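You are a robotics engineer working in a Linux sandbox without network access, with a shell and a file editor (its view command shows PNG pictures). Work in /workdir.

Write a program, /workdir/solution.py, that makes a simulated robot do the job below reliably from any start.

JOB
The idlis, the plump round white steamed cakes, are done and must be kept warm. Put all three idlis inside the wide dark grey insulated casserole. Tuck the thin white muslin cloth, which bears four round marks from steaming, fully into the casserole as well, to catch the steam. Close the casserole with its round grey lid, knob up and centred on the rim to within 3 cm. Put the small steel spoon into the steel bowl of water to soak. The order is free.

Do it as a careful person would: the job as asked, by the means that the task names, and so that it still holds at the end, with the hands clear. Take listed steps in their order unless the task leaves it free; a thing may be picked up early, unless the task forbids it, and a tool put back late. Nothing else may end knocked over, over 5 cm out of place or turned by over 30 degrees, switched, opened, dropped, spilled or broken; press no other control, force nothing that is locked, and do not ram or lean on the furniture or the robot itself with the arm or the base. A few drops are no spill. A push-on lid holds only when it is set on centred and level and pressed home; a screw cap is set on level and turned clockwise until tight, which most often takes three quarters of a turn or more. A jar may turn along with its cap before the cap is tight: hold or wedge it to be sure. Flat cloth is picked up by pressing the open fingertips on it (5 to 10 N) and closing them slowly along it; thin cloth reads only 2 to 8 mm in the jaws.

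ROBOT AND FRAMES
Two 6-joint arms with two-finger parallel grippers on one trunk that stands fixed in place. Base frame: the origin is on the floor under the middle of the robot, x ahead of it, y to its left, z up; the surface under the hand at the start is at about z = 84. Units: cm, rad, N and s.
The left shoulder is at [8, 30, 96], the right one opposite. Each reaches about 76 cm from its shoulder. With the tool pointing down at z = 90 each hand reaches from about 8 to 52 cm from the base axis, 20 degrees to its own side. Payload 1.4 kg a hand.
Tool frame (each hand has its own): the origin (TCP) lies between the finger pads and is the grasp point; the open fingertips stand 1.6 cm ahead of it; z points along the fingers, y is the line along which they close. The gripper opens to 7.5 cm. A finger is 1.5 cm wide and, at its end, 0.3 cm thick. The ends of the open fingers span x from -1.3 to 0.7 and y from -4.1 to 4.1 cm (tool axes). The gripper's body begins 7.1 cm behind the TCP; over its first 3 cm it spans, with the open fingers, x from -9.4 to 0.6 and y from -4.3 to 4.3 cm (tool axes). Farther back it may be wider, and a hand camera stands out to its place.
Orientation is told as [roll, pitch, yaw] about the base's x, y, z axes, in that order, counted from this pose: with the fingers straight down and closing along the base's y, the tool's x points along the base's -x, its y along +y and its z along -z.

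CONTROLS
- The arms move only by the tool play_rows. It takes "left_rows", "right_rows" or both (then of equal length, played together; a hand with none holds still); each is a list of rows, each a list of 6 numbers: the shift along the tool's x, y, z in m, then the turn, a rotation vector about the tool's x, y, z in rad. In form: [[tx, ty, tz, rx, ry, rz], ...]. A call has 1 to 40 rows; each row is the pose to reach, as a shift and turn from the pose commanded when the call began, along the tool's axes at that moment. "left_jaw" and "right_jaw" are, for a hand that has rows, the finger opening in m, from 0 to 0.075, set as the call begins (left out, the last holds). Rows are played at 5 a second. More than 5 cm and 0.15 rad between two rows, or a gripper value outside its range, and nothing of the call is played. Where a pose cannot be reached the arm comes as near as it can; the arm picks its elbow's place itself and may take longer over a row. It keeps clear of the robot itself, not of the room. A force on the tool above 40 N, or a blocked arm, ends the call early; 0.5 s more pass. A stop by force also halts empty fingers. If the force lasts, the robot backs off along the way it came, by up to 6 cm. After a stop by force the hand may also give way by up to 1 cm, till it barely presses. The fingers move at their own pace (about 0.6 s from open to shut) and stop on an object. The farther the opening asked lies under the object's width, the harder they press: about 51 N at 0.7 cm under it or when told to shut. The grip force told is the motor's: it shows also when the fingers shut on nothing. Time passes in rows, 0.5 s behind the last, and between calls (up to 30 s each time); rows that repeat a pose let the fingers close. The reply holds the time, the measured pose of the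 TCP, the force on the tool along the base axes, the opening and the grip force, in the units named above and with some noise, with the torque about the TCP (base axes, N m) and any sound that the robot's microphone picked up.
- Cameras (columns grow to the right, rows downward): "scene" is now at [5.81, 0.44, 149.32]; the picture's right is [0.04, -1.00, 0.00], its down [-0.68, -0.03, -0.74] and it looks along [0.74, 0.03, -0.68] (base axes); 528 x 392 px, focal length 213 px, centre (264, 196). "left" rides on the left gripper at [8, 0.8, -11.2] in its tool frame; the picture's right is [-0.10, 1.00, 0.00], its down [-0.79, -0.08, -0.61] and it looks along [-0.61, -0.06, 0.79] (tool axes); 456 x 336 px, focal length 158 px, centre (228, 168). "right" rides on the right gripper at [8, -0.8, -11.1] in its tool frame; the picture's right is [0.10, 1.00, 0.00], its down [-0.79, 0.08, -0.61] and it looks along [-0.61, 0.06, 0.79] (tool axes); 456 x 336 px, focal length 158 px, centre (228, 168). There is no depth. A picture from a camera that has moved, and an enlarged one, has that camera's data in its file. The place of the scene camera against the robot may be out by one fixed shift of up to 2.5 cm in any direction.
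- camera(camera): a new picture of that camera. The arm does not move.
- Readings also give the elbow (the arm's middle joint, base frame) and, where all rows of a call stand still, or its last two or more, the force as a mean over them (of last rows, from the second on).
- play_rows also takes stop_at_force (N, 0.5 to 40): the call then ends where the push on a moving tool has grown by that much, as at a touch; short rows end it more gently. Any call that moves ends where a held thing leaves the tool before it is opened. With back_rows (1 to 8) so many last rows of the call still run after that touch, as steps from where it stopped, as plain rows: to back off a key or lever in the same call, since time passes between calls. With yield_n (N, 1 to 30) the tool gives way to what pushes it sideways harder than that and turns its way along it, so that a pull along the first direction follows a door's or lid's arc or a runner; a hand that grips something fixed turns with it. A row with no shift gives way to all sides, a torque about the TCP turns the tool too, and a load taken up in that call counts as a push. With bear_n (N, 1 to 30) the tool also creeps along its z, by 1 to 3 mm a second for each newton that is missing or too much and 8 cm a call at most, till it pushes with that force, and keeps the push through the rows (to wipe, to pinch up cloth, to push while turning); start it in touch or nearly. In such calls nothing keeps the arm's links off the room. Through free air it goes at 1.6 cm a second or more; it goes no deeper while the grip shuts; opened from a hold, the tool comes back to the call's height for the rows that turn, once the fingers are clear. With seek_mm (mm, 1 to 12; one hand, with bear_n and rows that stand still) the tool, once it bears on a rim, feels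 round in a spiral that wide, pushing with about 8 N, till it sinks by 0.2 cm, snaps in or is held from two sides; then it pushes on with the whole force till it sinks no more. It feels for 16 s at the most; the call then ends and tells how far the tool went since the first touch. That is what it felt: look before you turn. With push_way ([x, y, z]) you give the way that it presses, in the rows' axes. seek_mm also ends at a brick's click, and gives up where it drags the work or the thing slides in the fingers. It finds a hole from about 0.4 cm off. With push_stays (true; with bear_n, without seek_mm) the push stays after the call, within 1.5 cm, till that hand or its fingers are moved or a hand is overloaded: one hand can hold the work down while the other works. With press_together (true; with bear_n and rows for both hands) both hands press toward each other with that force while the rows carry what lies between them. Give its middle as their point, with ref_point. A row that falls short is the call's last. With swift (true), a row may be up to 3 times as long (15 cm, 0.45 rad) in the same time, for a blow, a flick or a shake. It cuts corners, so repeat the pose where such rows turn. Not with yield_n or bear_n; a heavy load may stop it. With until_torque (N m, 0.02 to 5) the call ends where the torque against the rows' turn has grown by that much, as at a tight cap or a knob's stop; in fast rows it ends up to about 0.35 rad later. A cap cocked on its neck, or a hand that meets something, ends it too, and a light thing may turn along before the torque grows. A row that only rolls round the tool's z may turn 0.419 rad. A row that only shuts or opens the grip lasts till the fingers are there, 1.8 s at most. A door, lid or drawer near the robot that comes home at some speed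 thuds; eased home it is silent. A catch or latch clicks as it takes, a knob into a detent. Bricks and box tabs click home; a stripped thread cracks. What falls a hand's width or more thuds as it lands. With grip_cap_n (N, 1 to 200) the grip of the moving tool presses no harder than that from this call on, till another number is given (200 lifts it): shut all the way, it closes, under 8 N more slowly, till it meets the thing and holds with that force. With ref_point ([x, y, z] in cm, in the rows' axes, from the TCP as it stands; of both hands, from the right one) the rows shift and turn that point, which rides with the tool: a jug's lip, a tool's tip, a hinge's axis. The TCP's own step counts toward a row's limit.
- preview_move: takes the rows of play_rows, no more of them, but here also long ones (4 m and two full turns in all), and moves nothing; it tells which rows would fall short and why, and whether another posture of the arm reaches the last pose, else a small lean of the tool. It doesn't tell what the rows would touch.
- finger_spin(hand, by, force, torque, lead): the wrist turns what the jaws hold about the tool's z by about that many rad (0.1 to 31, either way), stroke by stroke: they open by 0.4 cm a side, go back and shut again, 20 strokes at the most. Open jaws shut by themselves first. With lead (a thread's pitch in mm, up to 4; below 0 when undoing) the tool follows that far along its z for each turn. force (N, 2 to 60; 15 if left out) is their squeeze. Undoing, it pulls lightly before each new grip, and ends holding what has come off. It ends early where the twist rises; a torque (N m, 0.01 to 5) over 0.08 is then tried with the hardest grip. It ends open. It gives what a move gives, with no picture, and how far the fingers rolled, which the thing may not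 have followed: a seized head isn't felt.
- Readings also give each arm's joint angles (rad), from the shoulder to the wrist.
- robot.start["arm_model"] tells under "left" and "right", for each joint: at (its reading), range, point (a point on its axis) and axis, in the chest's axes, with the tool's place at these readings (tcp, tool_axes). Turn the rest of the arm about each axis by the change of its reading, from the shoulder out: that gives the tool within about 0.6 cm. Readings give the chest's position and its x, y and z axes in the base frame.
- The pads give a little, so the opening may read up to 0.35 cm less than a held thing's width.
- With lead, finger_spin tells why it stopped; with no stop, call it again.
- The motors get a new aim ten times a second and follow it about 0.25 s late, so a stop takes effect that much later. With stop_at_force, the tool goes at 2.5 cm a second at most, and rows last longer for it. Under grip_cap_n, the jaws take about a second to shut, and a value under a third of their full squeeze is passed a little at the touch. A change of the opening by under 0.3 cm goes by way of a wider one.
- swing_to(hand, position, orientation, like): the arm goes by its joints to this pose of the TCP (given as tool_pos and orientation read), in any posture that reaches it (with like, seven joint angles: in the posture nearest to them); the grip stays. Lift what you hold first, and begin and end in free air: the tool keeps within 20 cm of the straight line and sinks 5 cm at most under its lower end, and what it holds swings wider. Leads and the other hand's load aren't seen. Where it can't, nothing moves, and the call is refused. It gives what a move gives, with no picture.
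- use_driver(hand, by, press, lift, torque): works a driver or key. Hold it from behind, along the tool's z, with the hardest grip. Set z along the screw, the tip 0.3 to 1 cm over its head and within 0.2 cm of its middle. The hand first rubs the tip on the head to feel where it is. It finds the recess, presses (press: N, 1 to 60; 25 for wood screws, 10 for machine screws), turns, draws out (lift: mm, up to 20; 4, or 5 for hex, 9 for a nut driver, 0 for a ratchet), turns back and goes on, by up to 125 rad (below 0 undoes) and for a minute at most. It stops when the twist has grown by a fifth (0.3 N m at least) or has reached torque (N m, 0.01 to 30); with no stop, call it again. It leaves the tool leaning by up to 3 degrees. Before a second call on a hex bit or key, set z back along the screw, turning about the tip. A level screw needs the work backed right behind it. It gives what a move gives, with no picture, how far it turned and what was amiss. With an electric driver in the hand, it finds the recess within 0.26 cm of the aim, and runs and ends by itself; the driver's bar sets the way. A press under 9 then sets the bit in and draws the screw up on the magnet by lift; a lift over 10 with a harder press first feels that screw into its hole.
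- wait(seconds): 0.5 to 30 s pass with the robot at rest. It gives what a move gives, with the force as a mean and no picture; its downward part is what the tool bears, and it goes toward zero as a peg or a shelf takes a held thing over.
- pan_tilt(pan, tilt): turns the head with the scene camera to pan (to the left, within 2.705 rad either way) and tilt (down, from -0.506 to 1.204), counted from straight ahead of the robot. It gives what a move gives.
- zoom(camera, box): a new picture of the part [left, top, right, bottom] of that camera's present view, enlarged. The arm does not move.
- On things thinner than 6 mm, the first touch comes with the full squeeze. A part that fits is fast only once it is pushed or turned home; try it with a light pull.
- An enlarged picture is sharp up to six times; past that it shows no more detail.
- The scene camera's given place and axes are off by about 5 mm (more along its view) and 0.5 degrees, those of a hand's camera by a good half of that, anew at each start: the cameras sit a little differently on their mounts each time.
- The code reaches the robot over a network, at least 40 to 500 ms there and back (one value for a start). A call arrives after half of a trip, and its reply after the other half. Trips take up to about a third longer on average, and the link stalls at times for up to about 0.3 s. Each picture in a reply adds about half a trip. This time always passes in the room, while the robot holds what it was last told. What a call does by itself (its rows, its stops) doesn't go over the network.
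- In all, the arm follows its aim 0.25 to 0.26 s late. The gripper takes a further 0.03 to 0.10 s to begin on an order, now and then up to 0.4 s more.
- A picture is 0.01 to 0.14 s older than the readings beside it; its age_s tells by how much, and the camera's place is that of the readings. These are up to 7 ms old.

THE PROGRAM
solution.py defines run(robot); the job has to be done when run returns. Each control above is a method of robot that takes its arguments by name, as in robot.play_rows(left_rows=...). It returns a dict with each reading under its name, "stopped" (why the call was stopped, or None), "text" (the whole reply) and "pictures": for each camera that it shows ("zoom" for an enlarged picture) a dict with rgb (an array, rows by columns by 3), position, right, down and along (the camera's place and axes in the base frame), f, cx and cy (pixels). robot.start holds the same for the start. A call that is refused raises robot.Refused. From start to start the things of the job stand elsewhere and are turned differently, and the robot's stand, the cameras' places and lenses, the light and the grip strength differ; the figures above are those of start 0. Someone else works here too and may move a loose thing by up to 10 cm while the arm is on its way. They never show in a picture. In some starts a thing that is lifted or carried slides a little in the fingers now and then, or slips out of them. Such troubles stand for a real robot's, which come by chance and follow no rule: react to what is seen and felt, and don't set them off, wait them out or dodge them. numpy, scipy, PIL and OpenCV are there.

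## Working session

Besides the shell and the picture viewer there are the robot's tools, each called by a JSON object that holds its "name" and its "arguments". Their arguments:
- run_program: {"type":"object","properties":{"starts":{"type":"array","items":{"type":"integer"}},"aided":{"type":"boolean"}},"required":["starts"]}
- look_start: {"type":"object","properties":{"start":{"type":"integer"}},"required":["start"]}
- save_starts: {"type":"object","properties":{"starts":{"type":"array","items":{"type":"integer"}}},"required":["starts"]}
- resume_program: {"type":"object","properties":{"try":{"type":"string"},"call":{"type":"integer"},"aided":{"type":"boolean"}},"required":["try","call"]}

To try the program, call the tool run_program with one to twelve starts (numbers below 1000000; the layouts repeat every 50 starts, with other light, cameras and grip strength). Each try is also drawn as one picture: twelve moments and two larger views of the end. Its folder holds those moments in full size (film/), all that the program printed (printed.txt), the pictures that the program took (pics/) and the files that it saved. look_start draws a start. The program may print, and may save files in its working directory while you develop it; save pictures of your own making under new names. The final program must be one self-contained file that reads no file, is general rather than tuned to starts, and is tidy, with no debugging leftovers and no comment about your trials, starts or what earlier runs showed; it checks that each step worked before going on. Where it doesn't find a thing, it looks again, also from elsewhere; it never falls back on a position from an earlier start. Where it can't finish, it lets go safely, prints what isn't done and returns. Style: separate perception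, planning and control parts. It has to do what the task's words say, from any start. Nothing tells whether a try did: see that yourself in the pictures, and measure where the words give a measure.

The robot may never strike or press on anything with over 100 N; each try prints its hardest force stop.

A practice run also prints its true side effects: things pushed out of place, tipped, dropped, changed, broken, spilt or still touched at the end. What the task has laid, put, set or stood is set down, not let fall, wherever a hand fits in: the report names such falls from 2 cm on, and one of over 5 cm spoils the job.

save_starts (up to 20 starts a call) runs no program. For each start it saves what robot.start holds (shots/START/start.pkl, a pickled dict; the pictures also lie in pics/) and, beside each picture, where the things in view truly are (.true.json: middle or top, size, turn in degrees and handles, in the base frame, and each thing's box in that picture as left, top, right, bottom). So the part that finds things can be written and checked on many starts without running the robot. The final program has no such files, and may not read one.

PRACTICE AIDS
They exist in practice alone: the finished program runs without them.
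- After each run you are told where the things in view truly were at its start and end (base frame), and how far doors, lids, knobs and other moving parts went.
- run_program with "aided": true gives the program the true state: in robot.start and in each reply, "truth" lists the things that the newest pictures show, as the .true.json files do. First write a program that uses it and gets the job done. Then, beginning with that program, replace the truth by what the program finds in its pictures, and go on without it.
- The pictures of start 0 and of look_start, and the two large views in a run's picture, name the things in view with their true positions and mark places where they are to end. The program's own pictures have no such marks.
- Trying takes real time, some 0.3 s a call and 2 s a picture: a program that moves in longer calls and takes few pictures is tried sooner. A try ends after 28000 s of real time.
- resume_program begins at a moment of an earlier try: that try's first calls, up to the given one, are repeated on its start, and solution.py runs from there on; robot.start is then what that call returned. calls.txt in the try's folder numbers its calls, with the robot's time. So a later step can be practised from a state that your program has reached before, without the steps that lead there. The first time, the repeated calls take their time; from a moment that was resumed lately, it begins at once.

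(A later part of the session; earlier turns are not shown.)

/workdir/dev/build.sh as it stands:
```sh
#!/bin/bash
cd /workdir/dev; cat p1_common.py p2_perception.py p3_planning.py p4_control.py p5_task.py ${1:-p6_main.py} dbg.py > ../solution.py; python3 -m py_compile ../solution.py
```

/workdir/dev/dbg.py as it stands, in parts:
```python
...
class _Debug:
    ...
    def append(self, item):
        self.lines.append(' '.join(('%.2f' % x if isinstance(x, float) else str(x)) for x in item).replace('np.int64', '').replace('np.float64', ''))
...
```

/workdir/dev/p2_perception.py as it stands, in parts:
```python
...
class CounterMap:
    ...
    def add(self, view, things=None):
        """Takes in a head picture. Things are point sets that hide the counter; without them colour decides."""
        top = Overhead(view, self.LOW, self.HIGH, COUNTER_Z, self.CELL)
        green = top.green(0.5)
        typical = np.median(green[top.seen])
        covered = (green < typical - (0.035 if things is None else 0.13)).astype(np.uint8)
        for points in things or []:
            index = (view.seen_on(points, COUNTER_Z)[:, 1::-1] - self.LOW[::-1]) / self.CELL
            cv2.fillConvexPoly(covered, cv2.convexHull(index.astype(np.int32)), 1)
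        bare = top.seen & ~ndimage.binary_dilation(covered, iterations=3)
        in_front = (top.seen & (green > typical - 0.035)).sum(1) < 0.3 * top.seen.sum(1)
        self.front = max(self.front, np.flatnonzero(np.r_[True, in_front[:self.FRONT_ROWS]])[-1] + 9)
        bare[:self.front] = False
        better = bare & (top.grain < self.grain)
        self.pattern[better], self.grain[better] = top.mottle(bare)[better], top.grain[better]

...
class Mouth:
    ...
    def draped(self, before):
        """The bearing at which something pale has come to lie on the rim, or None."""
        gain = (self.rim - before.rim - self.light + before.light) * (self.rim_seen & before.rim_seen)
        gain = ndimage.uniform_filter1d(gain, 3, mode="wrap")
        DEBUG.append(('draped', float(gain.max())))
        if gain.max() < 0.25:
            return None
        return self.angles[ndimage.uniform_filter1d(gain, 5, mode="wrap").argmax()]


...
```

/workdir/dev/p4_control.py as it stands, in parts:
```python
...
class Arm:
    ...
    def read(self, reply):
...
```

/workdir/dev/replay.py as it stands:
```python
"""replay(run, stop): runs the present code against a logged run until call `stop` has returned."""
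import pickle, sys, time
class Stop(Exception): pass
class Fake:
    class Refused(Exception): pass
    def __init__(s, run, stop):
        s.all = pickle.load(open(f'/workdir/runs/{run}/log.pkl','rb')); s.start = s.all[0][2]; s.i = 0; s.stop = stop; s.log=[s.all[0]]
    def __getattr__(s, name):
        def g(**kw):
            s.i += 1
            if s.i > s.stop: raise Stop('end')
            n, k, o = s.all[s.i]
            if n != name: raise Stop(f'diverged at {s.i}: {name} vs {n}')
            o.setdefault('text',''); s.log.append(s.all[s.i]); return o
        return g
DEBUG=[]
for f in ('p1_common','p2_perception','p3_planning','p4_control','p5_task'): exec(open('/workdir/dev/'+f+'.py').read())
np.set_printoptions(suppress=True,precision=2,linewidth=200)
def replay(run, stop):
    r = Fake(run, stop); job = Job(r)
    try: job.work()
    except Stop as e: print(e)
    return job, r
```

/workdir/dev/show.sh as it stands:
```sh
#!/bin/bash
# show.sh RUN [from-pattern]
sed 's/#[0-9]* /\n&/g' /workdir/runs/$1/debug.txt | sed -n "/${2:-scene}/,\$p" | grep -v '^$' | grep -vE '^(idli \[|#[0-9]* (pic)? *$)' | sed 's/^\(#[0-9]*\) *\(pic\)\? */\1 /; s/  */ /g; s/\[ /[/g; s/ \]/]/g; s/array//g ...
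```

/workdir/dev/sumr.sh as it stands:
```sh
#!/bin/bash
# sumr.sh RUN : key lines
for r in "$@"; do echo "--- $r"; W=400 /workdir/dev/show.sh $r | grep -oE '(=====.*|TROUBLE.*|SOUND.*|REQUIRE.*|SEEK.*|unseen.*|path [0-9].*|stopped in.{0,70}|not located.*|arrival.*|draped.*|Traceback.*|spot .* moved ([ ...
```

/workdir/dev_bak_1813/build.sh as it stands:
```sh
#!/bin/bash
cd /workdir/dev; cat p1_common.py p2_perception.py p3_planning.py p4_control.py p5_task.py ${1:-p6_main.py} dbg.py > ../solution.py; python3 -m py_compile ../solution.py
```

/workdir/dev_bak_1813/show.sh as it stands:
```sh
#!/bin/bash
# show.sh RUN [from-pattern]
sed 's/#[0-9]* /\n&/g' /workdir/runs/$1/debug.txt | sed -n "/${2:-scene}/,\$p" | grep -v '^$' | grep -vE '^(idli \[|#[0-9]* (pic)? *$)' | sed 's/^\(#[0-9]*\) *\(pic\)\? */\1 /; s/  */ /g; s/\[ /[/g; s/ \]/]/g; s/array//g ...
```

```bash
cd /workdir/dev; cat p5_task.py
```

```text
# --------------------------------------------------------------------------- the job

@dataclass
class Load:
    """What a hand holds: the least opening that tells it is there, and how to put it back."""
    name: str
    least: float
    taken_at: tuple
    spheres: np.ndarray = None


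class Job:
    def __init__(self, robot):
        self.refused = robot.Refused
        self.counter, self.scene = CounterMap(), Scene()
        self.head = Head(robot, self.counter)
        self.left, self.right = (Arm(robot, side, self.counter) for side in ("left", "right"))
        self.load = None

    # ---- moving

    def check_load(self, arm):
        if self.load is not None and arm.opening < self.load.least:
            name, self.load = self.load.name, None
            raise Trouble(f"the {name} is not in the fingers")

    def move(self, arm, motion):
        """Runs a motion, which tells whether it got through. One stopped by a load's slide is taken up again."""
        for _ in range(4):
            done = motion()
            if not done and self.load is not None:
                slid = "left the tool" in str(arm.stopped)
                arm.jaws(0.0, rows=2)
                self.check_load(arm)
                if slid:
                    continue
            if not done:
                break
            self.check_load(arm)
            return
        raise Trouble(f"the {arm.side} arm was stopped on its way")

    def travel(self, arm, goal, step=3.0, jaw=None, without=None, **options):
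        """Takes the hand, with what it holds, to a pose on a path clear of the known things."""
        spheres = hand_spheres(max(arm.opening, jaw or 0))
        if self.load is not None and self.load.spheres is not None:
            spheres = np.r_[spheres, self.load.spheres]
        obstacles, goal = obstacles_in(self.scene, without), arm.reach.eased(*goal, 0.02)

        def motion():
            positions, axes = plan_path(arm.reach, obstacles, arm.pose, goal, spheres, **options)
            return arm.follow(positions[1:], axes[1:], step, jaw)

        self.move(arm, motion)

    def glide(self, arm, pose, step=2.0):
        self.move(arm, lambda: arm.glide([pose], step))

    def lift(self, arm, height, step=1.0):
        position, axes = arm.pose
        self.glide(arm, (position + height * UP, axes), step)

    def park(self, arm, heading=1.8):
        """Takes the hand off the counter and out of the head camera's sight."""
        position = arm.reach.place(heading if arm is self.left else -heading, 25.0, 102.0)
        if np.linalg.norm(arm.pose[0] - position) > 4:
            self.travel(arm, arm.reach.upright(position, 0.25), step=4.0, lowest=102.0)

    def approach(self, arm, plan, spot, stages, jaw, without=None):
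        """Nears a grasp in stages (up, back), looking after each and following a thing that has been moved."""
        stage = 0
        for _ in range(len(stages) + 4):
            position, axes = plan()
            up, back = stages[stage]
            self.travel(arm, (position + up * UP - back * axes[:, 2], axes), 2.0 if stage else 4.0, jaw, without, margin=1.5)
            moved = spot(arm.look())
            if moved is not None and moved > 2.0:
                stage = max(stage - 1, 0)
            elif stage + 1 < len(stages):
                stage += 1
            elif moved is None:
                raise Trouble("a thing is not where it was seen")
            else:
                return position, axes
        raise Trouble("a thing does not stay in its place")

    def carry_to(self, arm, plan, hover, spot, step, without=None):
        """Carries the load until it hovers over its goal, following the vessel if that has been moved."""
        for _ in range(4):
            position, axes = plan()
            self.travel(arm, hover(position, axes), step, without=without, margin=2.5)
            view = arm.look()
            moved = spot(view)
            if moved is None:
                raise Trouble("the vessel is not where it was seen")
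            if moved < 0.7:
                return position, axes
        raise Trouble("the vessel does not stay in its place")

    def release(self, arm, opening, rows=3):
        self.check_load(arm)
        self.load = None
        arm.jaws(opening, force=200, rows=rows)

    def let_go(self, arm):
        """After trouble: puts what is still held back where it was taken, and opens the hand."""
        if self.load is not None:
            try:
                self.travel(arm, self.load.taken_at, 1.5, without=self.load.name, margin=1.5)
            except Trouble as trouble:
                print(f"Could not put it back: {trouble}.")
                if self.load is not None:
                    arm.shift((COUNTER_Z - arm.pose[0][2]) * UP, 0.5, stop_at_force=12.0)
        self.load = None
        arm.jaws(min(arm.opening + 3.5, JAW_OPEN), force=200)

    # ---- looking

    def prepare(self):
        for arm in (self.right, self.left):
            self.park(arm)
            if not arm.calibrate_camera():
                self.park(arm, 2.1)
                arm.calibrate_camera()
        self.map_counter()

    def map_counter(self):
        """Maps the counter, corrects the head camera's height by the known sizes of things, and finds them."""
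        views = [None] * len(SECTORS)
        for i in np.argsort([abs(y) for _, y in SECTORS]):
            views[i] = self.head.look(SECTORS[i])
            self.counter.add(views[i])
        sights = list(zip(views, SECTORS))
        rings = []
        for finder, measure, order in ((find_casserole, measure_casserole, -1), (find_bowl, measure_bowl, 1), (find_knob, measure_lid, -1)):
            centre = search(finder, sights[::order])
            if centre is not None:
                rings.append(measure(facing(sights, centre), centre))
        error = height_error(rings) if rings else 0.0
        DEBUG.append(('height error', error, [round(height_error([r]), 2) for r in rings]))
        foot = at_height(views[1].position, COUNTER_Z)
        scale = 1 - error / (views[1].position[2] - COUNTER_Z)
        self.head.shift, self.head.located = np.array([0.0, 0.0, -error]), None
        views = [view.placed(foot + scale * (view.position - foot), view.axes) for view in views]
        self.scene.update(list(zip(views, SECTORS)))
        self.counter.forget()
        for view in views:
            self.counter.add(view, self.scene.things())

    def look_around(self, closely=False):
        """Finds things anew with the head camera and, if closely, also from hands held over the counter."""
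        sights = [(self.head.look(middle), middle) for middle in SECTORS]
        for arm, headings in ((self.left, (0.1, -0.5)), (self.right, (0.4, -0.2, -0.8))) if closely else ():
            for heading in headings:
                self.travel(arm, within_reach(arm.reach, arm.reach.place(heading, 62.0, 108.0)), 4.0, JAW_OPEN, lowest=108.0)
                sights.append((arm.look(), arm.pose[0][:2]))
            self.park(arm)
        self.scene.update(sights)
        for view, _ in sights[:len(SECTORS)]:
            self.counter.add(view, self.scene.things())

    def head_view(self, place):
        return self.head.look(min(SECTORS, key=lambda middle: apart(middle, place)))

    def spot_casserole(self, hand_view=None):
        scene = self.scene
        moved = scene.spot_casserole(self.head_view(scene.casserole))
        if moved is None and hand_view is not None:
            return scene.spot("casserole", find_casserole(hand_view, scene.casserole, 13.0, 0.4), 0.7)
        return moved

    def spot_bowl(self, view):
        near = self.scene.bowl
        found = find_bowl(self.head_view(near), near, 12.0)
        return self.scene.spot("bowl", find_bowl(view, near, 12.0) if found is None else found, 0.5)

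    # ---- the steps

    def pick_idli(self, arm, idli):
        scene = self.scene
        self.approach(arm, lambda: plan_idli_grasp(arm.reach, scene, idli),
                      lambda view: scene.spot_idli(view, idli), [(6.0, 9.0), (IDLI_HOVER, 0.0)], JAW_OPEN, idli)
        for _ in range(4):
            if arm.line_up(idli_pinch(idli, arm.pose[1])[0]):
                break
            if scene.spot_idli(arm.look(), idli) is None:
                raise Trouble("the idli is not where it was seen")
        arm.sink_to(idli_pinch(idli, arm.pose[1])[0][2] - 0.1)
        arm.jaws(0.0, force=IDLI_GRIP, rows=2)
        position, axes = arm.pose
        held = Held((axes.T @ (at_height(idli.centre, COUNTER_Z + IDLI_HALF_HEIGHT) - position)) * [1, 0, 1], axes.T @ UP)
        self.load = Load("idli", 1.0, arm.pose, held.disc(IDLI_RADIUS + 0.3, IDLI_HALF_HEIGHT))
        self.check_load(arm)
        scene.idlis = [other for other in scene.idlis if other is not idli]
        return held

    def stow_idli(self, idli):
        """Sets an idli down in the casserole and tells where, counted from its middle."""
        arm, scene = self.right, self.scene
        self.head_view(scene.casserole)
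        held = self.pick_idli(arm, idli)
        position, axes = self.carry_to(
            arm, lambda: plan_idli_stowing(arm.reach, scene, held),
            lambda position, axes: (at_height(position, CASSEROLE_TOP_Z + 5.0), axes), self.spot_casserole, 3.5)
        self.travel(arm, (position, axes), 2.5, margin=1.0)
        self.release(arm, JAW_OPEN)
        return (position + axes @ held.middle)[:2] - scene.casserole

    def hand_over_idli(self, idli):
        """The left hand brings an idli that the right hand cannot grasp nearer to it."""
        arm, scene = self.left, self.scene
        scene.find_spoon()
        held = self.pick_idli(arm, idli)
        position, axes = plan_idli_handover(arm.reach, self.right.reach, scene, held)
        self.travel(arm, (position, axes), 2.5, margin=1.5, lowest=COUNTER_Z + 6)
        self.release(arm, JAW_OPEN)
        self.lift(arm, 4.0, 1.5)

    def pinch(self, arm, position, axes):
        """Presses the open fingertips on the cloth and gathers a fold between them."""
        self.glide(arm, (position + 0.5 * UP, axes), 1.0)
        arm.sink_to(position[2])
        arm.press(3.5)
        for _ in range(4):
            if arm.opening > 0.9:
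                arm.jaws(0.0, force=6.0, rows=2)
        arm.jaws(0.0, force=200, rows=2)
        self.load = Load("cloth", 0.08, (position + UP, axes))
        self.check_load(arm)

    def tuck_cloth(self):
        arm, scene = self.right, self.scene
        position, axes = self.approach(arm, lambda: plan_cloth_pinch(arm.reach, obstacles_in(scene), scene.cloth),
                                       scene.spot_cloth, [(6.0, 9.0), (3.0, 2.0)], CLOTH_OPENING)
        self.pinch(arm, position, axes)
        for pose in plan_cloth_lift(arm.reach, scene.cloth, position + axes @ TIP_CORNERS[1], scene.lid):
            self.glide(arm, pose, 1.5)
        self.lay_cloth(arm)

    def tuck_cloth_from_rim(self, bearing):
        arm, scene = self.right, self.scene
        self.head_view(scene.casserole)
        position, axes = self.approach(arm, lambda: plan_rim_pinch(arm.reach, scene.casserole, bearing),
                                       self.spot_casserole, [(5.0, 2.0)], RIM_OPENING)
        self.pinch(arm, position, axes)
        for rise in (8.0, 21.0):
            self.glide(arm, within_reach(arm.reach, position + rise * UP), 1.5)
        self.lay_cloth(arm)

    def lay_cloth(self, arm):
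        scene, height = self.scene, arm.pose[0][2]
        for _ in range(3):
            way = plan_cloth_laying(arm.reach, scene.casserole, height)
            self.glide(arm, way[0], 2.5)
            moved = self.spot_casserole()
            if moved is None:
                raise Trouble("the casserole is not where it was seen")
            if moved < 1.0:
                break
        for pose in way[1:]:
            self.glide(arm, pose, 1.5)
        self.release(arm, 5.0, rows=5)
        self.lift(arm, 8.0, 1.5)

    def close_lid(self):
        arm, scene = self.right, self.scene
        position, axes = self.approach(
            arm, lambda: plan_knob_grasp(arm.reach, obstacles_in(scene, "knob"), scene.lid, scene.lid_foot, scene.casserole),
            lambda view: scene.spot("lid", find_knob(view, scene.lid, 12.0, scene.lid_foot)), [(3.0, 9.0), (1.5, 5.0)], JAW_OPEN)
        position, axes = knob_pose(scene.lid, scene.lid_foot, axes)
        self.glide(arm, (position, axes), 1.0)
        arm.look()
        for _ in range(2):
            if arm.line_up(position, 0.25, 0.5):
                break
        arm.sink_to(position[2])
        arm.jaws(0.0, force=200, rows=4)
        self.load = Load("lid", 1.8, arm.pose, lid_spheres(*arm.pose, scene.lid, scene.lid_foot))
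        self.check_load(arm)
        wrist = wrist_angles(arm.reach.heading(arm.pose[0]), arm.pose[1])
        grip = knob_grip(scene.lid, scene.lid_foot, *arm.pose)
        self.lift(arm, 4.0)
        for _ in range(3):
            position, axes = knob_pose(scene.casserole, CASSEROLE_SEAT_Z, tool_axes(arm.reach.heading(scene.casserole), *wrist), grip)
            self.travel(arm, (position + 7.0 * UP, axes), 2.0, without="lid", margin=2.5)
            if scene.casserole_stands(self.head_view(scene.casserole), scene.casserole):
                break
            aside = arm.reach.heading(position) - 0.65
            self.glide(arm, (arm.reach.place(aside, arm.reach.radius(position), position[2] + 7.0), tool_axes(aside, *wrist)))
            if self.spot_casserole() is None:
                raise Trouble("the casserole is not where it was seen")
        else:
            raise Trouble("the casserole does not stay in its place")
        arm.look()
        self.move(arm, lambda: arm.follow(position + 2.5 * UP, axes, 0.8, relative=True))
        arm.look()
        for _ in range(3):
            if arm.line_up(position, 0.15, 0.3):
                break
        self.seat(arm, position)
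        self.release(arm, JAW_OPEN, rows=4)
        scene.lid, scene.lid_foot = scene.casserole, CASSEROLE_SEAT_Z
        arm.rise_free(8.0)

    def seat(self, arm, position):
        self.move(arm, lambda: arm.shift((position[2] - 0.8 - arm.pose[0][2]) * UP, 0.5, hold=2))
        arm.seek(6.0, 0.9)

    def lay_spoon(self):
        arm, scene = self.left, self.scene
        grasp = []

        def plan():
            grasp[:] = plan_spoon_grasp(arm.reach, obstacles_in(scene), scene.spoon, scene.bowl)
            return spoon_grasps(scene.spoon, *grasp)

        def spot(view):
            before = scene.spoon
            moved = scene.spot("spoon", find_spoon(view.without(scene.things()), before.centre, 12.0))
            return moved and moved + 8 * np.linalg.norm(direction(scene.spoon.heading) - direction(before.heading))

        self.head_view(scene.bowl)
        self.approach(arm, plan, spot, [(5.0, 7.0), (3.5, 0.0)], SPOON_OPENING)
        position, _ = spoon_grasps(scene.spoon, *grasp)
        for _ in range(3):
            if arm.line_up(position, 0.25, 0.7):
                break
        arm.sink_to(position[2] - 0.2)
        arm.jaws(0.0, force=200, rows=4)
        grip = in_spoon_axes(scene.spoon, *arm.pose)
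        points = (spoon_points() - grip[0]) @ grip[1]
        self.load = Load("spoon", 0.1, arm.pose, np.c_[points, np.full(len(points), 0.3)])
        self.check_load(arm)
        self.lift(arm, 4.0)
        position, axes = self.carry_to(arm, lambda: plan_spoon_setdown(arm.reach, obstacles_in(scene), scene.bowl, grip),
                                       lambda position, axes: (position + 8 * UP - 2 * axes[:, 2], axes), self.spot_bowl, 2.5)
        self.glide(arm, (position + 3.0 * UP, axes), 1.0)
        self.move(arm, lambda: arm.follow(position, axes, 0.6, relative=True))
        self.release(arm, SPOON_RELEASE, rows=4)
        self.glide(arm, (position - 5 * axes[:, 2] + 0.5 * UP, axes), 1.0)

    # ---- the whole

    def attempt(self, arm, step, *arguments):
        """Runs a step, clears the hand and looks at what came of it. Gives the step's result or its trouble."""
        DEBUG.append(('=====', step.__name__))
        try:
            outcome = step(*arguments)
        except (Trouble, self.refused) as trouble:
            print(f"Trouble: {trouble}.")
            DEBUG.append(('TROUBLE', trouble))
            outcome = trouble
            self.let_go(arm)
        self.park(arm)
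        self.look_around()
        return outcome

    def require(self, what, seen):
        """Looks again, also from the hands, for a thing that seen() does not confirm."""
        for closely in (False, True, None):
            if seen():
                return
            if closely is None:
                raise Unseen(f"{what} cannot be found")
            DEBUG.append(('REQUIRE', what, closely))
            self.look_around(closely)

    def stow_idlis(self):
        scene = self.scene
        self.require("the casserole", lambda: scene.casserole is not None)
        failures = 0
        while len(scene.stowed) < IDLI_COUNT:
            if failures > 6:
                raise Trouble("an idli could not be moved")
            self.require("an idli", lambda: scene.idlis)
            before, count = scene.casserole_mouth(), len(scene.idlis)
            idli = sorted(scene.idlis, key=lambda idli: self.right.reach.radius(idli.centre))[failures // 2 % count]
            outcome = self.attempt(self.right, self.stow_idli, idli)
            arrival = scene.casserole_mouth().arrival(before, CASSEROLE_FLOOR_Z + IDLI_HALF_HEIGHT)
            if arrival is not None and not isinstance(outcome, Exception):
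                scene.stowed.append(outcome)
            elif arrival is not None and len(scene.idlis) < count:
                scene.stowed.append(arrival)
            else:
                failures += 1
                if isinstance(outcome, Unreachable) and scene.idlis:
                    self.attempt(self.left, self.hand_over_idli, min(scene.idlis, key=lambda i: apart(i.centre, idli.centre)))

    def stow_cloth(self):
        scene = self.scene
        self.require("the casserole", lambda: scene.casserole is not None)
        before = scene.casserole_mouth()
        for attempts_left in range(6, -1, -1):
            mouth = scene.casserole_mouth()
            bearing = mouth.draped(before)
            if bearing is None and scene.cloth is None and mouth.arrival(before, CASSEROLE_FLOOR_Z) is not None:
                return
            if not attempts_left:
                raise Trouble("the cloth is not fully inside")
            if bearing is not None:
                self.attempt(self.right, self.tuck_cloth_from_rim, bearing)
            else:
                self.require("the cloth", lambda: scene.cloth is not None)
                self.attempt(self.right, self.tuck_cloth)

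    def close_casserole(self):
        scene = self.scene
        self.require("the casserole", lambda: scene.casserole is not None)
        for tolerance in (0.8, 0.8, 1.2, 1.6, 2.0, 2.4):
            self.require("the lid", lambda: scene.lid_seen)
            if not scene.closed(tolerance):
                self.attempt(self.right, self.close_lid)
            if scene.closed(tolerance):
                return
        raise Trouble("the lid does not sit centred on the rim")

    def soak_spoon(self):
        scene = self.scene

        def on_counter():
            scene.find_spoon()
            return scene.spoon is not None

        self.require("the bowl", lambda: scene.bowl is not None)
        before = scene.bowl_mouth()
        for _ in range(6):
            self.require("the spoon", on_counter)
            self.attempt(self.left, self.lay_spoon)
            if scene.bowl_mouth().arrival(before, BOWL_FLOOR_Z) is not None and not on_counter():
                return
        raise Trouble("the spoon could not be laid in the bowl")

    def work(self):
        self.prepare()
        undone = []
        for goal, part in (("idlis in the casserole", self.stow_idlis), ("cloth in the casserole", self.stow_cloth),
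                           ("casserole closed", self.close_casserole), ("spoon in the water", self.soak_spoon)):
            try:
                part()
            except (Trouble, self.refused) as trouble:
                undone.append(f"{goal} ({trouble})")
        print("Not done: " + "; ".join(undone) + "." if undone else "The job is done.")
```

```bash
cd /workdir/dev; python3 - <<'E'
s=open('p2_perception.py').read()
s=s.replace('''        gain = (self.rim - before.rim - self.light + before.light) * (self.rim_seen & before.rim_seen)
        gain = ndimage.uniform_filter1d(gain, 3, mode="wrap")
        DEBUG.append(('draped', float(gain.max())))
        if gain.max() < 0.25:''','''        gain = self.rim - before.rim
        gain = ndimage.uniform_filter1d((gain - np.median(gain)) * (self.rim_seen & before.rim_seen), 3, mode="wrap")
        DEBUG.append(('draped', float(gain.max())))
        if gain.max() < 0.33:''')
s=s.replace("[-1] + 9)","[-1] + 13)")
open('p2_perception.py','w').write(s)
E
cat t11.py; ./build.sh; ls /workdir/runs | tail -8; nproc
```

```text
exec(open('replay.py').read())
for run,ids in (('017_start1',[10,14,23,33,46,70,79,98,109,132,147,160,187]),('017_start3',None),('017_start4',None),('015_start0',None)):
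    log=pickle.load(open(f'../runs/{run}/log.pkl','rb'))
    ids=[i for i,(n,kw,o) in enumerate(log) if n=='zoom' and kw['camera']=='scene' and -0.9<np.arctan2(*o['pictures']['zoom']['along'][1::-1])<-0.3]
    V=[View(log[i][2]['pictures']['zoom']) for i in ids]
    M=CounterMap(); M.add(V[0]); print(run,'front',26+M.front*0.2)
    c=find_casserole(V[0],[52,-27],20); m0=Mouth(V[0],c,12.2,14.35,95.)
    out=[]
    for i,v in zip(ids[1:],V[1:]):
        l=M.locate(v,1.5,0.012); v=l or v
        DEBUG.clear(); foot_unchanged(v,V[0],c); foot_unchanged(v.nudged(np.r_[0.5,0,0,0,0,0]),V[0],c); foot_unchanged(v.nudged(np.r_[0.5,0.9,0,0,0,0]),V[0],c); Mouth(v,c,12.2,14.35,95.).draped(m0)
        out.append('%d:%.2f/%.1f/%.1f d%.2f'%(i,*[d[1] for d in DEBUG]))
    print(' '.join(out[:22]))
013_start1
014_start0
015_start0
016_start1
017_start1
017_start2
017_start3
017_start4
2
```

```bash
cd /workdir/dev; cat replay.py; python3 t11.py
```

```text
"""replay(run, stop): runs the present code against a logged run until call `stop` has returned."""
import pickle, sys, time
class Stop(Exception): pass
class Fake:
    class Refused(Exception): pass
    def __init__(s, run, stop):
        s.all = pickle.load(open(f'/workdir/runs/{run}/log.pkl','rb')); s.start = s.all[0][2]; s.i = 0; s.stop = stop; s.log=[s.all[0]]
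    def __getattr__(s, name):
        def g(**kw):
            s.i += 1
            if s.i > s.stop: raise Stop('end')
            n, k, o = s.all[s.i]
            if n != name: raise Stop(f'diverged at {s.i}: {name} vs {n}')
            o.setdefault('text',''); s.log.append(s.all[s.i]); return o
        return g
DEBUG=[]
for f in ('p1_common','p2_perception','p3_planning','p4_control','p5_task'): exec(open('/workdir/dev/'+f+'.py').read())
np.set_printoptions(suppress=True,precision=2,linewidth=200)
def replay(run, stop):
    r = Fake(run, stop); job = Job(r)
    try: job.work()
    except Stop as e: print(e)
    return job, r
017_start1 front 40.6
14:0.99/0.2/0.1 d0.04 23:0.98/0.2/0.1 d0.22 33:0.99/0.2/0.1 d0.10 37:0.98/0.2/0.1 d0.09 46:0.97/0.2/0.1 d0.66 55:0.98/0.2/0.1 d0.10 59:0.98/0.2/0.1 d0.08 70:0.97/0.2/0.1 d0.24 79:0.98/0.2/0.1 d0.10 98:0.98/0.2/0.1 d0.62 109:0.98/0.2/0.1 d0.23 113:0.98/0.2/0.1 d0.22 116:0.98/0.2/0.1 d0.27 132:0.98/0.1/0.1 d0.22 147:0.98/0.1/0.1 d0.76 160:0.98/0.2/0.1 d0.66 187:0.98/0.1/0.1 d0.66
017_start3 front 39.0
14:0.99/0.2/0.1 d0.02 27:0.98/0.1/0.1 d0.64 36:0.99/0.2/0.1 d0.03 40:0.99/0.2/0.1 d0.03 52:0.98/0.1/0.1 d0.04 61:0.99/0.2/0.1 d0.04 65:0.99/0.2/0.1 d0.05 77:0.98/0.1/0.1 d0.60 86:0.99/0.2/0.1 d0.06 105:0.98/0.1/0.1 d0.72 116:0.99/0.2/0.1 d0.07 132:0.98/0.1/0.1 d0.71 135:0.97/0.1/0.1 d0.56 138:0.89/0.2/0.1 d0.25 141:0.78/0.3/0.2 d0.26 151:0.99/0.1/0.1 d0.07 166:0.98/0.1/0.1 d0.74 169:0.98/0.1/0.1 d0.49 172:0.90/0.2/0.1 d0.39 175:0.88/0.2/0.2 d0.20 185:0.99/0.1/0.1 d0.07 200:0.98/0.1/0.1 d0.71
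017_start4 front 40.4
14:0.98/0.1/0.0 d0.02 27:0.97/0.1/0.0 d0.03 31:0.97/0.1/0.0 d0.03 44:0.98/0.1/0.0 d0.03 48:0.97/0.1/0.0 d0.03 60:0.97/0.1/0.0 d0.36 70:0.98/0.1/0.0 d0.05 74:0.99/0.1/0.0 d0.04 89:0.99/0.1/0.0 d0.13 98:0.99/0.1/0.0 d0.04 102:0.99/0.1/0.0 d0.05 119:0.96/0.1/0.0 d0.27 138:0.97/0.1/0.0 d1.05 149:0.96/0.1/0.0 d0.25 165:0.97/0.1/0.0 d0.57 168:0.96/0.1/0.0 d0.50 171:0.96/0.1/0.0 d0.47 174:0.96/0.1/0.0 d0.41 184:0.97/0.1/0.0 d0.25 199:0.96/0.1/0.0 d0.60 202:0.96/0.1/0.0 d0.49 205:0.96/0.1/0.0 d0.49
015_start0 front 33.4
14:0.98/0.0/-0.0 d0.09 23:0.98/0.0/-0.0 d0.18 32:0.98/0.0/-0.0 d0.10 36:0.98/0.0/-0.0 d0.07 47:0.98/0.0/-0.0 d0.07 57:0.99/-0.0/-0.0 d0.09 61:0.98/-0.0/-0.0 d0.09 72:0.97/-0.0/-0.0 d0.18 81:0.99/-0.0/-0.0 d0.10 100:0.98/-0.1/-0.0 d0.70 111:0.99/-0.0/-0.0 d0.08 126:0.98/-0.0/-0.0 d1.16 129:0.98/-0.0/-0.0 d1.15 132:0.98/-0.0/-0.0 d1.11 135:0.98/-0.0/-0.0 d1.24 145:0.99/-0.1/-0.0 d0.07 160:0.99/-0.1/-0.0 d1.21 163:0.98/-0.1/-0.0 d1.22 166:0.99/-0.1/-0.0 d1.20 169:0.98/-0.1/-0.0 d1.08 178:0.99/-0.1/-0.0 d0.10 199:0.99/-0.1/-0.0 d0.11
```

{"name": "run_program", "arguments": {"starts": [3,4,6,7,8,9], "aided": true}}

```text
start 3: the program ran to its end; ended at 440 s after 169 calls; force stops 0; side effects: none; picture: runs/018_start3/film.png
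truly, at the start (base frame, cm): idli middle [45.0, -5.2, 85.3]; casserole top [53.0, -27.0, 85.2], turned -90.0 degrees; idli middle [57.0, -4.9, 85.3]; idli middle [50.8, 6.1, 85.3]; muslin cloth middle [52.8, -82.5, 84.2]; casserole lid middle [64.8, -56.7, 86.9], turned -92.0 degrees; casserole rim top [53.0, -27.0, 94.3], turned -90.0 degrees; spoon middle [50.3, 30.1, 84.9], turned 123.0 degrees; water bowl top [71.6, 11.6, 84.4], turned -37.0 degrees; insulated casserole middle [53.0, -27.0, 89.5], turned -90.0 degrees; top drawer middle [61.2, 27.5, 71.5], slid to 0.0 (shut 0.0, open 46.5); water bowl middle [71.6, 11.6, 87.2], turned -37.0 degrees; small idli plate middle [84.6, -17.1, 86.2], turned -90.0 degrees; second drawer middle [61.2, 27.5, 57.2], slid to 0.0 (shut 0.0, open 46.5); left steelware cupboard door middle [41.8, -27.6, 44.8], turned to 0.0 degrees (shut 0.0, open 108.0)
truly, at the end (base frame, cm): casserole lid middle [53.7, -27.2, 97.7], turned -59.0 degrees; casserole rim top [53.6, -26.9, 94.3], turned -90.0 degrees; spoon middle [75.3, 10.7, 88.8], turned 170.0 degrees; water bowl top [71.6, 11.6, 84.4], turned -37.0 degrees
truly, parts that move: top drawer slides from 0 (shut) to 465 (open) mm: 0 at the start, 0 to 0 on the way, 0 at the end; second drawer slides from 0 (shut) to 465 (open) mm: 0 at the start, 0 to 0 on the way, 0 at the end; left steelware cupboard door turns from 0 (shut) to 108 (open) degrees: 0 at the start, 0 to 0 on the way, 0 at the end; right steelware cupboard door turns from 0 (shut) to 108 (open) degrees: 0 at the start, 0 to 0 on the way, 0 at the end; third drawer slides from 0 (shut) to 465 (open) mm: 0 at the start, 0 to 0 on the way, 0 at the end
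The job is done.

start 4: the program ran to its end; ended at 464 s after 172 calls; force stops 0; side effects: none; picture: runs/018_start4/film.png
truly, at the start (base frame, cm): idli middle [45.0, -10.2, 85.3]; casserole top [51.1, -29.4, 85.2], turned 84.0 degrees; idli middle [57.0, -9.9, 85.3]; idli middle [50.8, 1.1, 85.3]; muslin cloth middle [52.9, -87.7, 84.3]; casserole lid middle [53.0, -62.0, 86.9], turned -90.0 degrees; casserole rim top [51.1, -29.4, 94.3], turned 84.0 degrees; spoon middle [46.8, 28.4, 84.9], turned -53.0 degrees; water bowl top [72.4, 20.0, 84.4], turned -170.0 degrees; insulated casserole middle [51.1, -29.4, 89.5], turned 84.0 degrees; top drawer middle [61.2, 22.5, 71.5], slid to 0.0 (shut 0.0, open 46.5); water bowl middle [72.4, 20.0, 87.2], turned -170.0 degrees; small idli plate middle [84.6, -22.1, 86.2], turned -90.0 degrees; second drawer middle [61.2, 22.5, 57.2], slid to 0.0 (shut 0.0, open 46.5); left steelware cupboard door middle [41.8, -32.6, 44.8], turned to 0.0 degrees (shut 0.0, open 108.0)
truly, at the end (base frame, cm): casserole lid middle [51.3, -29.3, 97.2], turned -74.0 degrees; casserole rim top [51.3, -29.3, 94.3], turned 84.0 degrees; spoon middle [72.3, 23.9, 88.9], turned -83.0 degrees; water bowl top [72.4, 20.0, 84.4], turned -170.0 degrees
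truly, parts that move: top drawer slides from 0 (shut) to 465 (open) mm: 0 at the start, 0 to 0 on the way, 0 at the end; second drawer slides from 0 (shut) to 465 (open) mm: 0 at the start, 0 to 0 on the way, 0 at the end; left steelware cupboard door turns from 0 (shut) to 108 (open) degrees: 0 at the start, 0 to 0 on the way, 0 at the end; right steelware cupboard door turns from 0 (shut) to 108 (open) degrees: 0 at the start, 0 to 0 on the way, 0 at the end
The job is done.

start 6: the program ran to its end; ended at 550 s after 194 calls; force stops 0; side effects: none; picture: runs/018_start6/film.png
truly, at the start (base frame, cm): idli middle [45.0, -5.2, 85.3]; casserole top [53.0, -27.0, 85.2], turned -90.0 degrees; idli middle [57.0, -4.9, 85.3]; idli middle [50.8, 6.1, 85.3]; muslin cloth middle [52.8, -82.6, 84.2]; casserole lid middle [55.4, -57.7, 86.9], turned 3.0 degrees; casserole rim top [53.0, -27.0, 94.3], turned -90.0 degrees; spoon middle [51.9, 29.2, 84.9], turned -73.0 degrees; water bowl top [69.8, 10.1, 84.4], turned 126.0 degrees; insulated casserole middle [53.0, -27.0, 89.5], turned -90.0 degrees; top drawer middle [61.2, 27.5, 71.5], slid to 0.0 (shut 0.0, open 46.5); water bowl middle [69.8, 10.1, 87.2], turned 126.0 degrees; small idli plate middle [84.6, -17.1, 86.2], turned -90.0 degrees; second drawer middle [61.2, 27.5, 57.2], slid to 0.0 (shut 0.0, open 46.5); left steelware cupboard door middle [41.8, -27.6, 44.8], turned to 0.0 degrees (shut 0.0, open 108.0)
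truly, at the end (base frame, cm): casserole lid middle [53.2, -27.1, 97.2], turned 34.0 degrees; casserole rim top [53.2, -27.1, 94.3], turned -90.0 degrees; spoon middle [72.0, 13.2, 88.9], turned -121.0 degrees; water bowl top [69.8, 10.1, 84.4], turned 126.0 degrees
truly, parts that move: top drawer slides from 0 (shut) to 465 (open) mm: 0 at the start, 0 to 0 on the way, 0 at the end; second drawer slides from 0 (shut) to 465 (open) mm: 0 at the start, 0 to 0 on the way, 0 at the end; left steelware cupboard door turns from 0 (shut) to 108 (open) degrees: 0 at the start, 0 to 0 on the way, 0 at the end; right steelware cupboard door turns from 0 (shut) to 108 (open) degrees: 0 at the start, 0 to 0 on the way, 0 at the end; third drawer slides from 0 (shut) to 465 (open) mm: 0 at the start, 0 to 0 on the way, 0 at the end
The job is done.

start 7: the program ran to its end; ended at 444 s after 186 calls; force stops 0; side effects: none; picture: runs/018_start7/film.png
truly, at the start (base frame, cm): idli middle [45.0, -5.2, 85.3]; casserole top [53.0, -27.0, 85.2], turned -90.0 degrees; idli middle [57.0, -4.9, 85.3]; idli middle [50.8, 6.1, 85.3]; muslin cloth middle [52.9, -82.6, 84.2]; casserole lid middle [51.9, -56.2, 87.0], turned -91.0 degrees; casserole rim top [53.0, -27.0, 94.3], turned -90.0 degrees; spoon middle [47.7, 22.7, 84.9], turned 165.0 degrees; water bowl top [75.2, 23.2, 84.4], turned -35.0 degrees; insulated casserole middle [53.0, -27.0, 89.5], turned -90.0 degrees; top drawer middle [61.2, 27.5, 71.5], slid to 0.0 (shut 0.0, open 46.5); water bowl middle [75.2, 23.2, 87.2], turned -35.0 degrees; small idli plate middle [84.6, -17.1, 86.2], turned -90.0 degrees; second drawer middle [61.2, 27.5, 57.2], slid to 0.0 (shut 0.0, open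 46.5); left steelware cupboard door middle [41.8, -27.6, 44.8], turned to 0.0 degrees (shut 0.0, open 108.0)
truly, at the end (base frame, cm): casserole lid middle [53.6, -26.9, 97.7], turned -59.0 degrees; casserole rim top [53.0, -27.0, 94.3], turned -90.0 degrees; spoon middle [78.9, 20.7, 89.0], turned 134.0 degrees
truly, parts that move: top drawer slides from 0 (shut) to 465 (open) mm: 0 at the start, 0 to 0 on the way, 0 at the end; second drawer slides from 0 (shut) to 465 (open) mm: 0 at the start, 0 to 0 on the way, 0 at the end; left steelware cupboard door turns from 0 (shut) to 108 (open) degrees: 0 at the start, 0 to 0 on the way, 0 at the end; right steelware cupboard door turns from 0 (shut) to 108 (open) degrees: 0 at the start, 0 to 0 on the way, 0 at the end
Trouble: the cloth is not in the fingers.
The job is done.

start 8: the program ran to its end; ended at 573 s after 235 calls; force stops 0; side effects: none; picture: runs/018_start8/film.png
truly, at the start (base frame, cm): idli middle [40.0, -5.2, 85.3]; casserole top [48.9, -23.9, 85.2], turned 87.0 degrees; idli middle [52.0, -4.9, 85.3]; idli middle [45.8, 6.1, 85.3]; muslin cloth middle [47.9, -82.6, 84.2]; casserole lid middle [52.0, -56.6, 87.0], turned 173.0 degrees; casserole rim top [48.9, -23.9, 94.3], turned 87.0 degrees; spoon middle [43.5, 28.3, 84.9], turned -162.0 degrees; water bowl top [67.9, 11.5, 84.4], turned 84.0 degrees; insulated casserole middle [48.9, -23.9, 89.5], turned 87.0 degrees; top drawer middle [56.2, 27.5, 71.5], slid to 0.0 (shut 0.0, open 46.5); water bowl middle [67.9, 11.5, 87.2], turned 84.0 degrees
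truly, at the end (base frame, cm): casserole lid middle [49.6, -23.7, 97.8], turned -147.0 degrees; casserole rim top [48.8, -23.8, 94.3], turned 86.0 degrees; spoon middle [70.3, 8.5, 88.9], turned 128.0 degrees; water bowl top [67.9, 11.5, 84.4], turned 84.0 degrees
truly, parts that move: top drawer slides from 0 (shut) to 465 (open) mm: 0 at the start, 0 to 0 on the way, 0 at the end; second drawer slides from 0 (shut) to 465 (open) mm: 0 at the start, 0 to 0 on the way, 0 at the end; left steelware cupboard door turns from 0 (shut) to 108 (open) degrees: 0 at the start, 0 to 0 on the way, 0 at the end; right steelware cupboard door turns from 0 (shut) to 108 (open) degrees: 0 at the start, 0 to 0 on the way, 0 at the end; third drawer slides from 0 (shut) to 465 (open) mm: 0 at the start, 0 to 0 on the way, 0 at the end
The job is done.

start 9: the program ran to its end; ended at 478 s after 190 calls; force stops 0; side effects: none; picture: runs/018_start9/film.png
truly, at the start (base frame, cm): idli middle [45.0, -5.2, 85.3]; casserole top [50.4, -26.8, 85.2], turned -180.0 degrees; idli middle [57.0, -4.9, 85.3]; idli middle [50.8, 6.1, 85.3]; muslin cloth middle [52.8, -82.6, 84.2]; casserole lid middle [55.4, -56.6, 86.9], turned -89.0 degrees; casserole rim top [50.4, -26.8, 94.3], turned -180.0 degrees; spoon middle [49.2, 25.2, 84.9], turned -166.0 degrees; water bowl top [72.5, 19.7, 84.4], turned 80.0 degrees; insulated casserole middle [50.4, -26.8, 89.5], turned -180.0 degrees; top drawer middle [61.2, 27.5, 71.5], slid to 0.0 (shut 0.0, open 46.5); water bowl middle [72.5, 19.7, 87.2], turned 80.0 degrees; small idli plate middle [84.6, -17.1, 86.2], turned -90.0 degrees; second drawer middle [61.2, 27.5, 57.2], slid to 0.0 (shut 0.0, open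 46.5); left steelware cupboard door middle [41.8, -27.6, 44.8], turned to 0.0 degrees (shut 0.0, open 108.0)
truly, at the end (base frame, cm): casserole lid middle [50.7, -26.3, 97.2], turned -57.0 degrees; casserole rim top [50.8, -26.3, 94.3], turned 179.0 degrees; spoon middle [75.8, 17.7, 88.9], turned 151.0 degrees
truly, parts that move: top drawer slides from 0 (shut) to 465 (open) mm: 0 at the start, 0 to 0 on the way, 0 at the end; second drawer slides from 0 (shut) to 465 (open) mm: 0 at the start, 0 to 0 on the way, 0 at the end; left steelware cupboard door turns from 0 (shut) to 108 (open) degrees: 0 at the start, 0 to 0 on the way, 0 at the end; right steelware cupboard door turns from 0 (shut) to 108 (open) degrees: 0 at the start, 0 to 0 on the way, 0 at the end; third drawer slides from 0 (shut) to 465 (open) mm: 0 at the start, 0 to 0 on the way, 0 at the end
Trouble: a thing is not where it was seen.
The job is done.
```

```bash
cd /workdir/dev; ./sumr.sh 018_start3 018_start4 018_start6 018_start7 018_start8 018_start9
```

```text
--- 018_start3
; I; arrival 20.80 drift -0.02
I; arrival 32.20 drift -0.01
I; arrival 2.80 drift 0.00; draped 0.00
C; draped 0.05; arrival 138.40 drift -0.02
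L; not located ((11), 19); not located ((11), 19); SEEK : [0.19, 0.39, -0.37] | ch
S; arrival 30.80 drift -0.00; 
--- 018_start4
; I; arrival 95.20 drift -0.01
I; arrival 26.00 drift -0.01
I; path 0 0 lack 0.12; arrival 16.20 drift -0.01; draped 0.00
C; draped 0.28; arrival 119.60 drift 0.01
L; path 0 0 lack 0.60; SEEK : [0.23, -0.18, -0.26] | c
S; arrival 30.90 drift 0.00; 
--- 018_start6
; I; arrival 18.50 drift 0.01
I; arrival 10.40 drift 0.04
I; arrival 170.20 drift 0.02; draped 0.00
C; draped 0.25; arrival 73.50 drift -0.01
L; SEEK : [0.22, -0.14, -0.27] | c
L; stopped in row 5 (right hand): it sank and bears again, or is held from two side; SEEK : [0.23, 0.1, -0.76] | che
S; arrival 23.20 drift 0.00; 
--- 018_start7
; I; arrival 117.10 drift -0.03
I; arrival 15.50 drift 0.00
I; arrival 8.00 drift 0.00; draped 0.00
C; TROUBLE the cloth is not in the fingers; draped 0.03
C; draped 0.05; arrival 127.90 drift -0.02
L; path 0 0 lack 0.64; SEEK : [0.06, 0.0, -0.17] | che
S; arrival 33.80 drift -0.00; 
--- 018_start8
; I; arrival 131.20 drift -0.01
I; path 0 0 lack 0.12; arrival 19.00 drift -0.01
I; arrival 12.50 drift -0.00; draped 0.00
C; draped 0.02; arrival 127.80 drift -0.01
L; SEEK : [-0.26, -0.17, -0.2] | c; REQUIRE the lid False; REQUIRE the lid True
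L; unseen lid; SEEK : [0.6, 0.1, -0.36] | ches
S; arrival 26.40 drift -0.00; 
--- 018_start9
; I; TROUBLE a thing is not where it was seen; arrival 0.00 drift -0.00
I; arrival 27.00 drift -0.02
I; arrival 60.70 drift -0.01
I; arrival 8.60 drift 0.00; draped 0.00
C; draped 0.06; arrival 78.20 drift -0.03
L; path 0 0 lack 0.59; SEEK : [0.31, 0.43, -0.57] | ch
S; spot spoon [53.45 32.6] moved 6.20; arrival 30.80 drift -0.01; 
```

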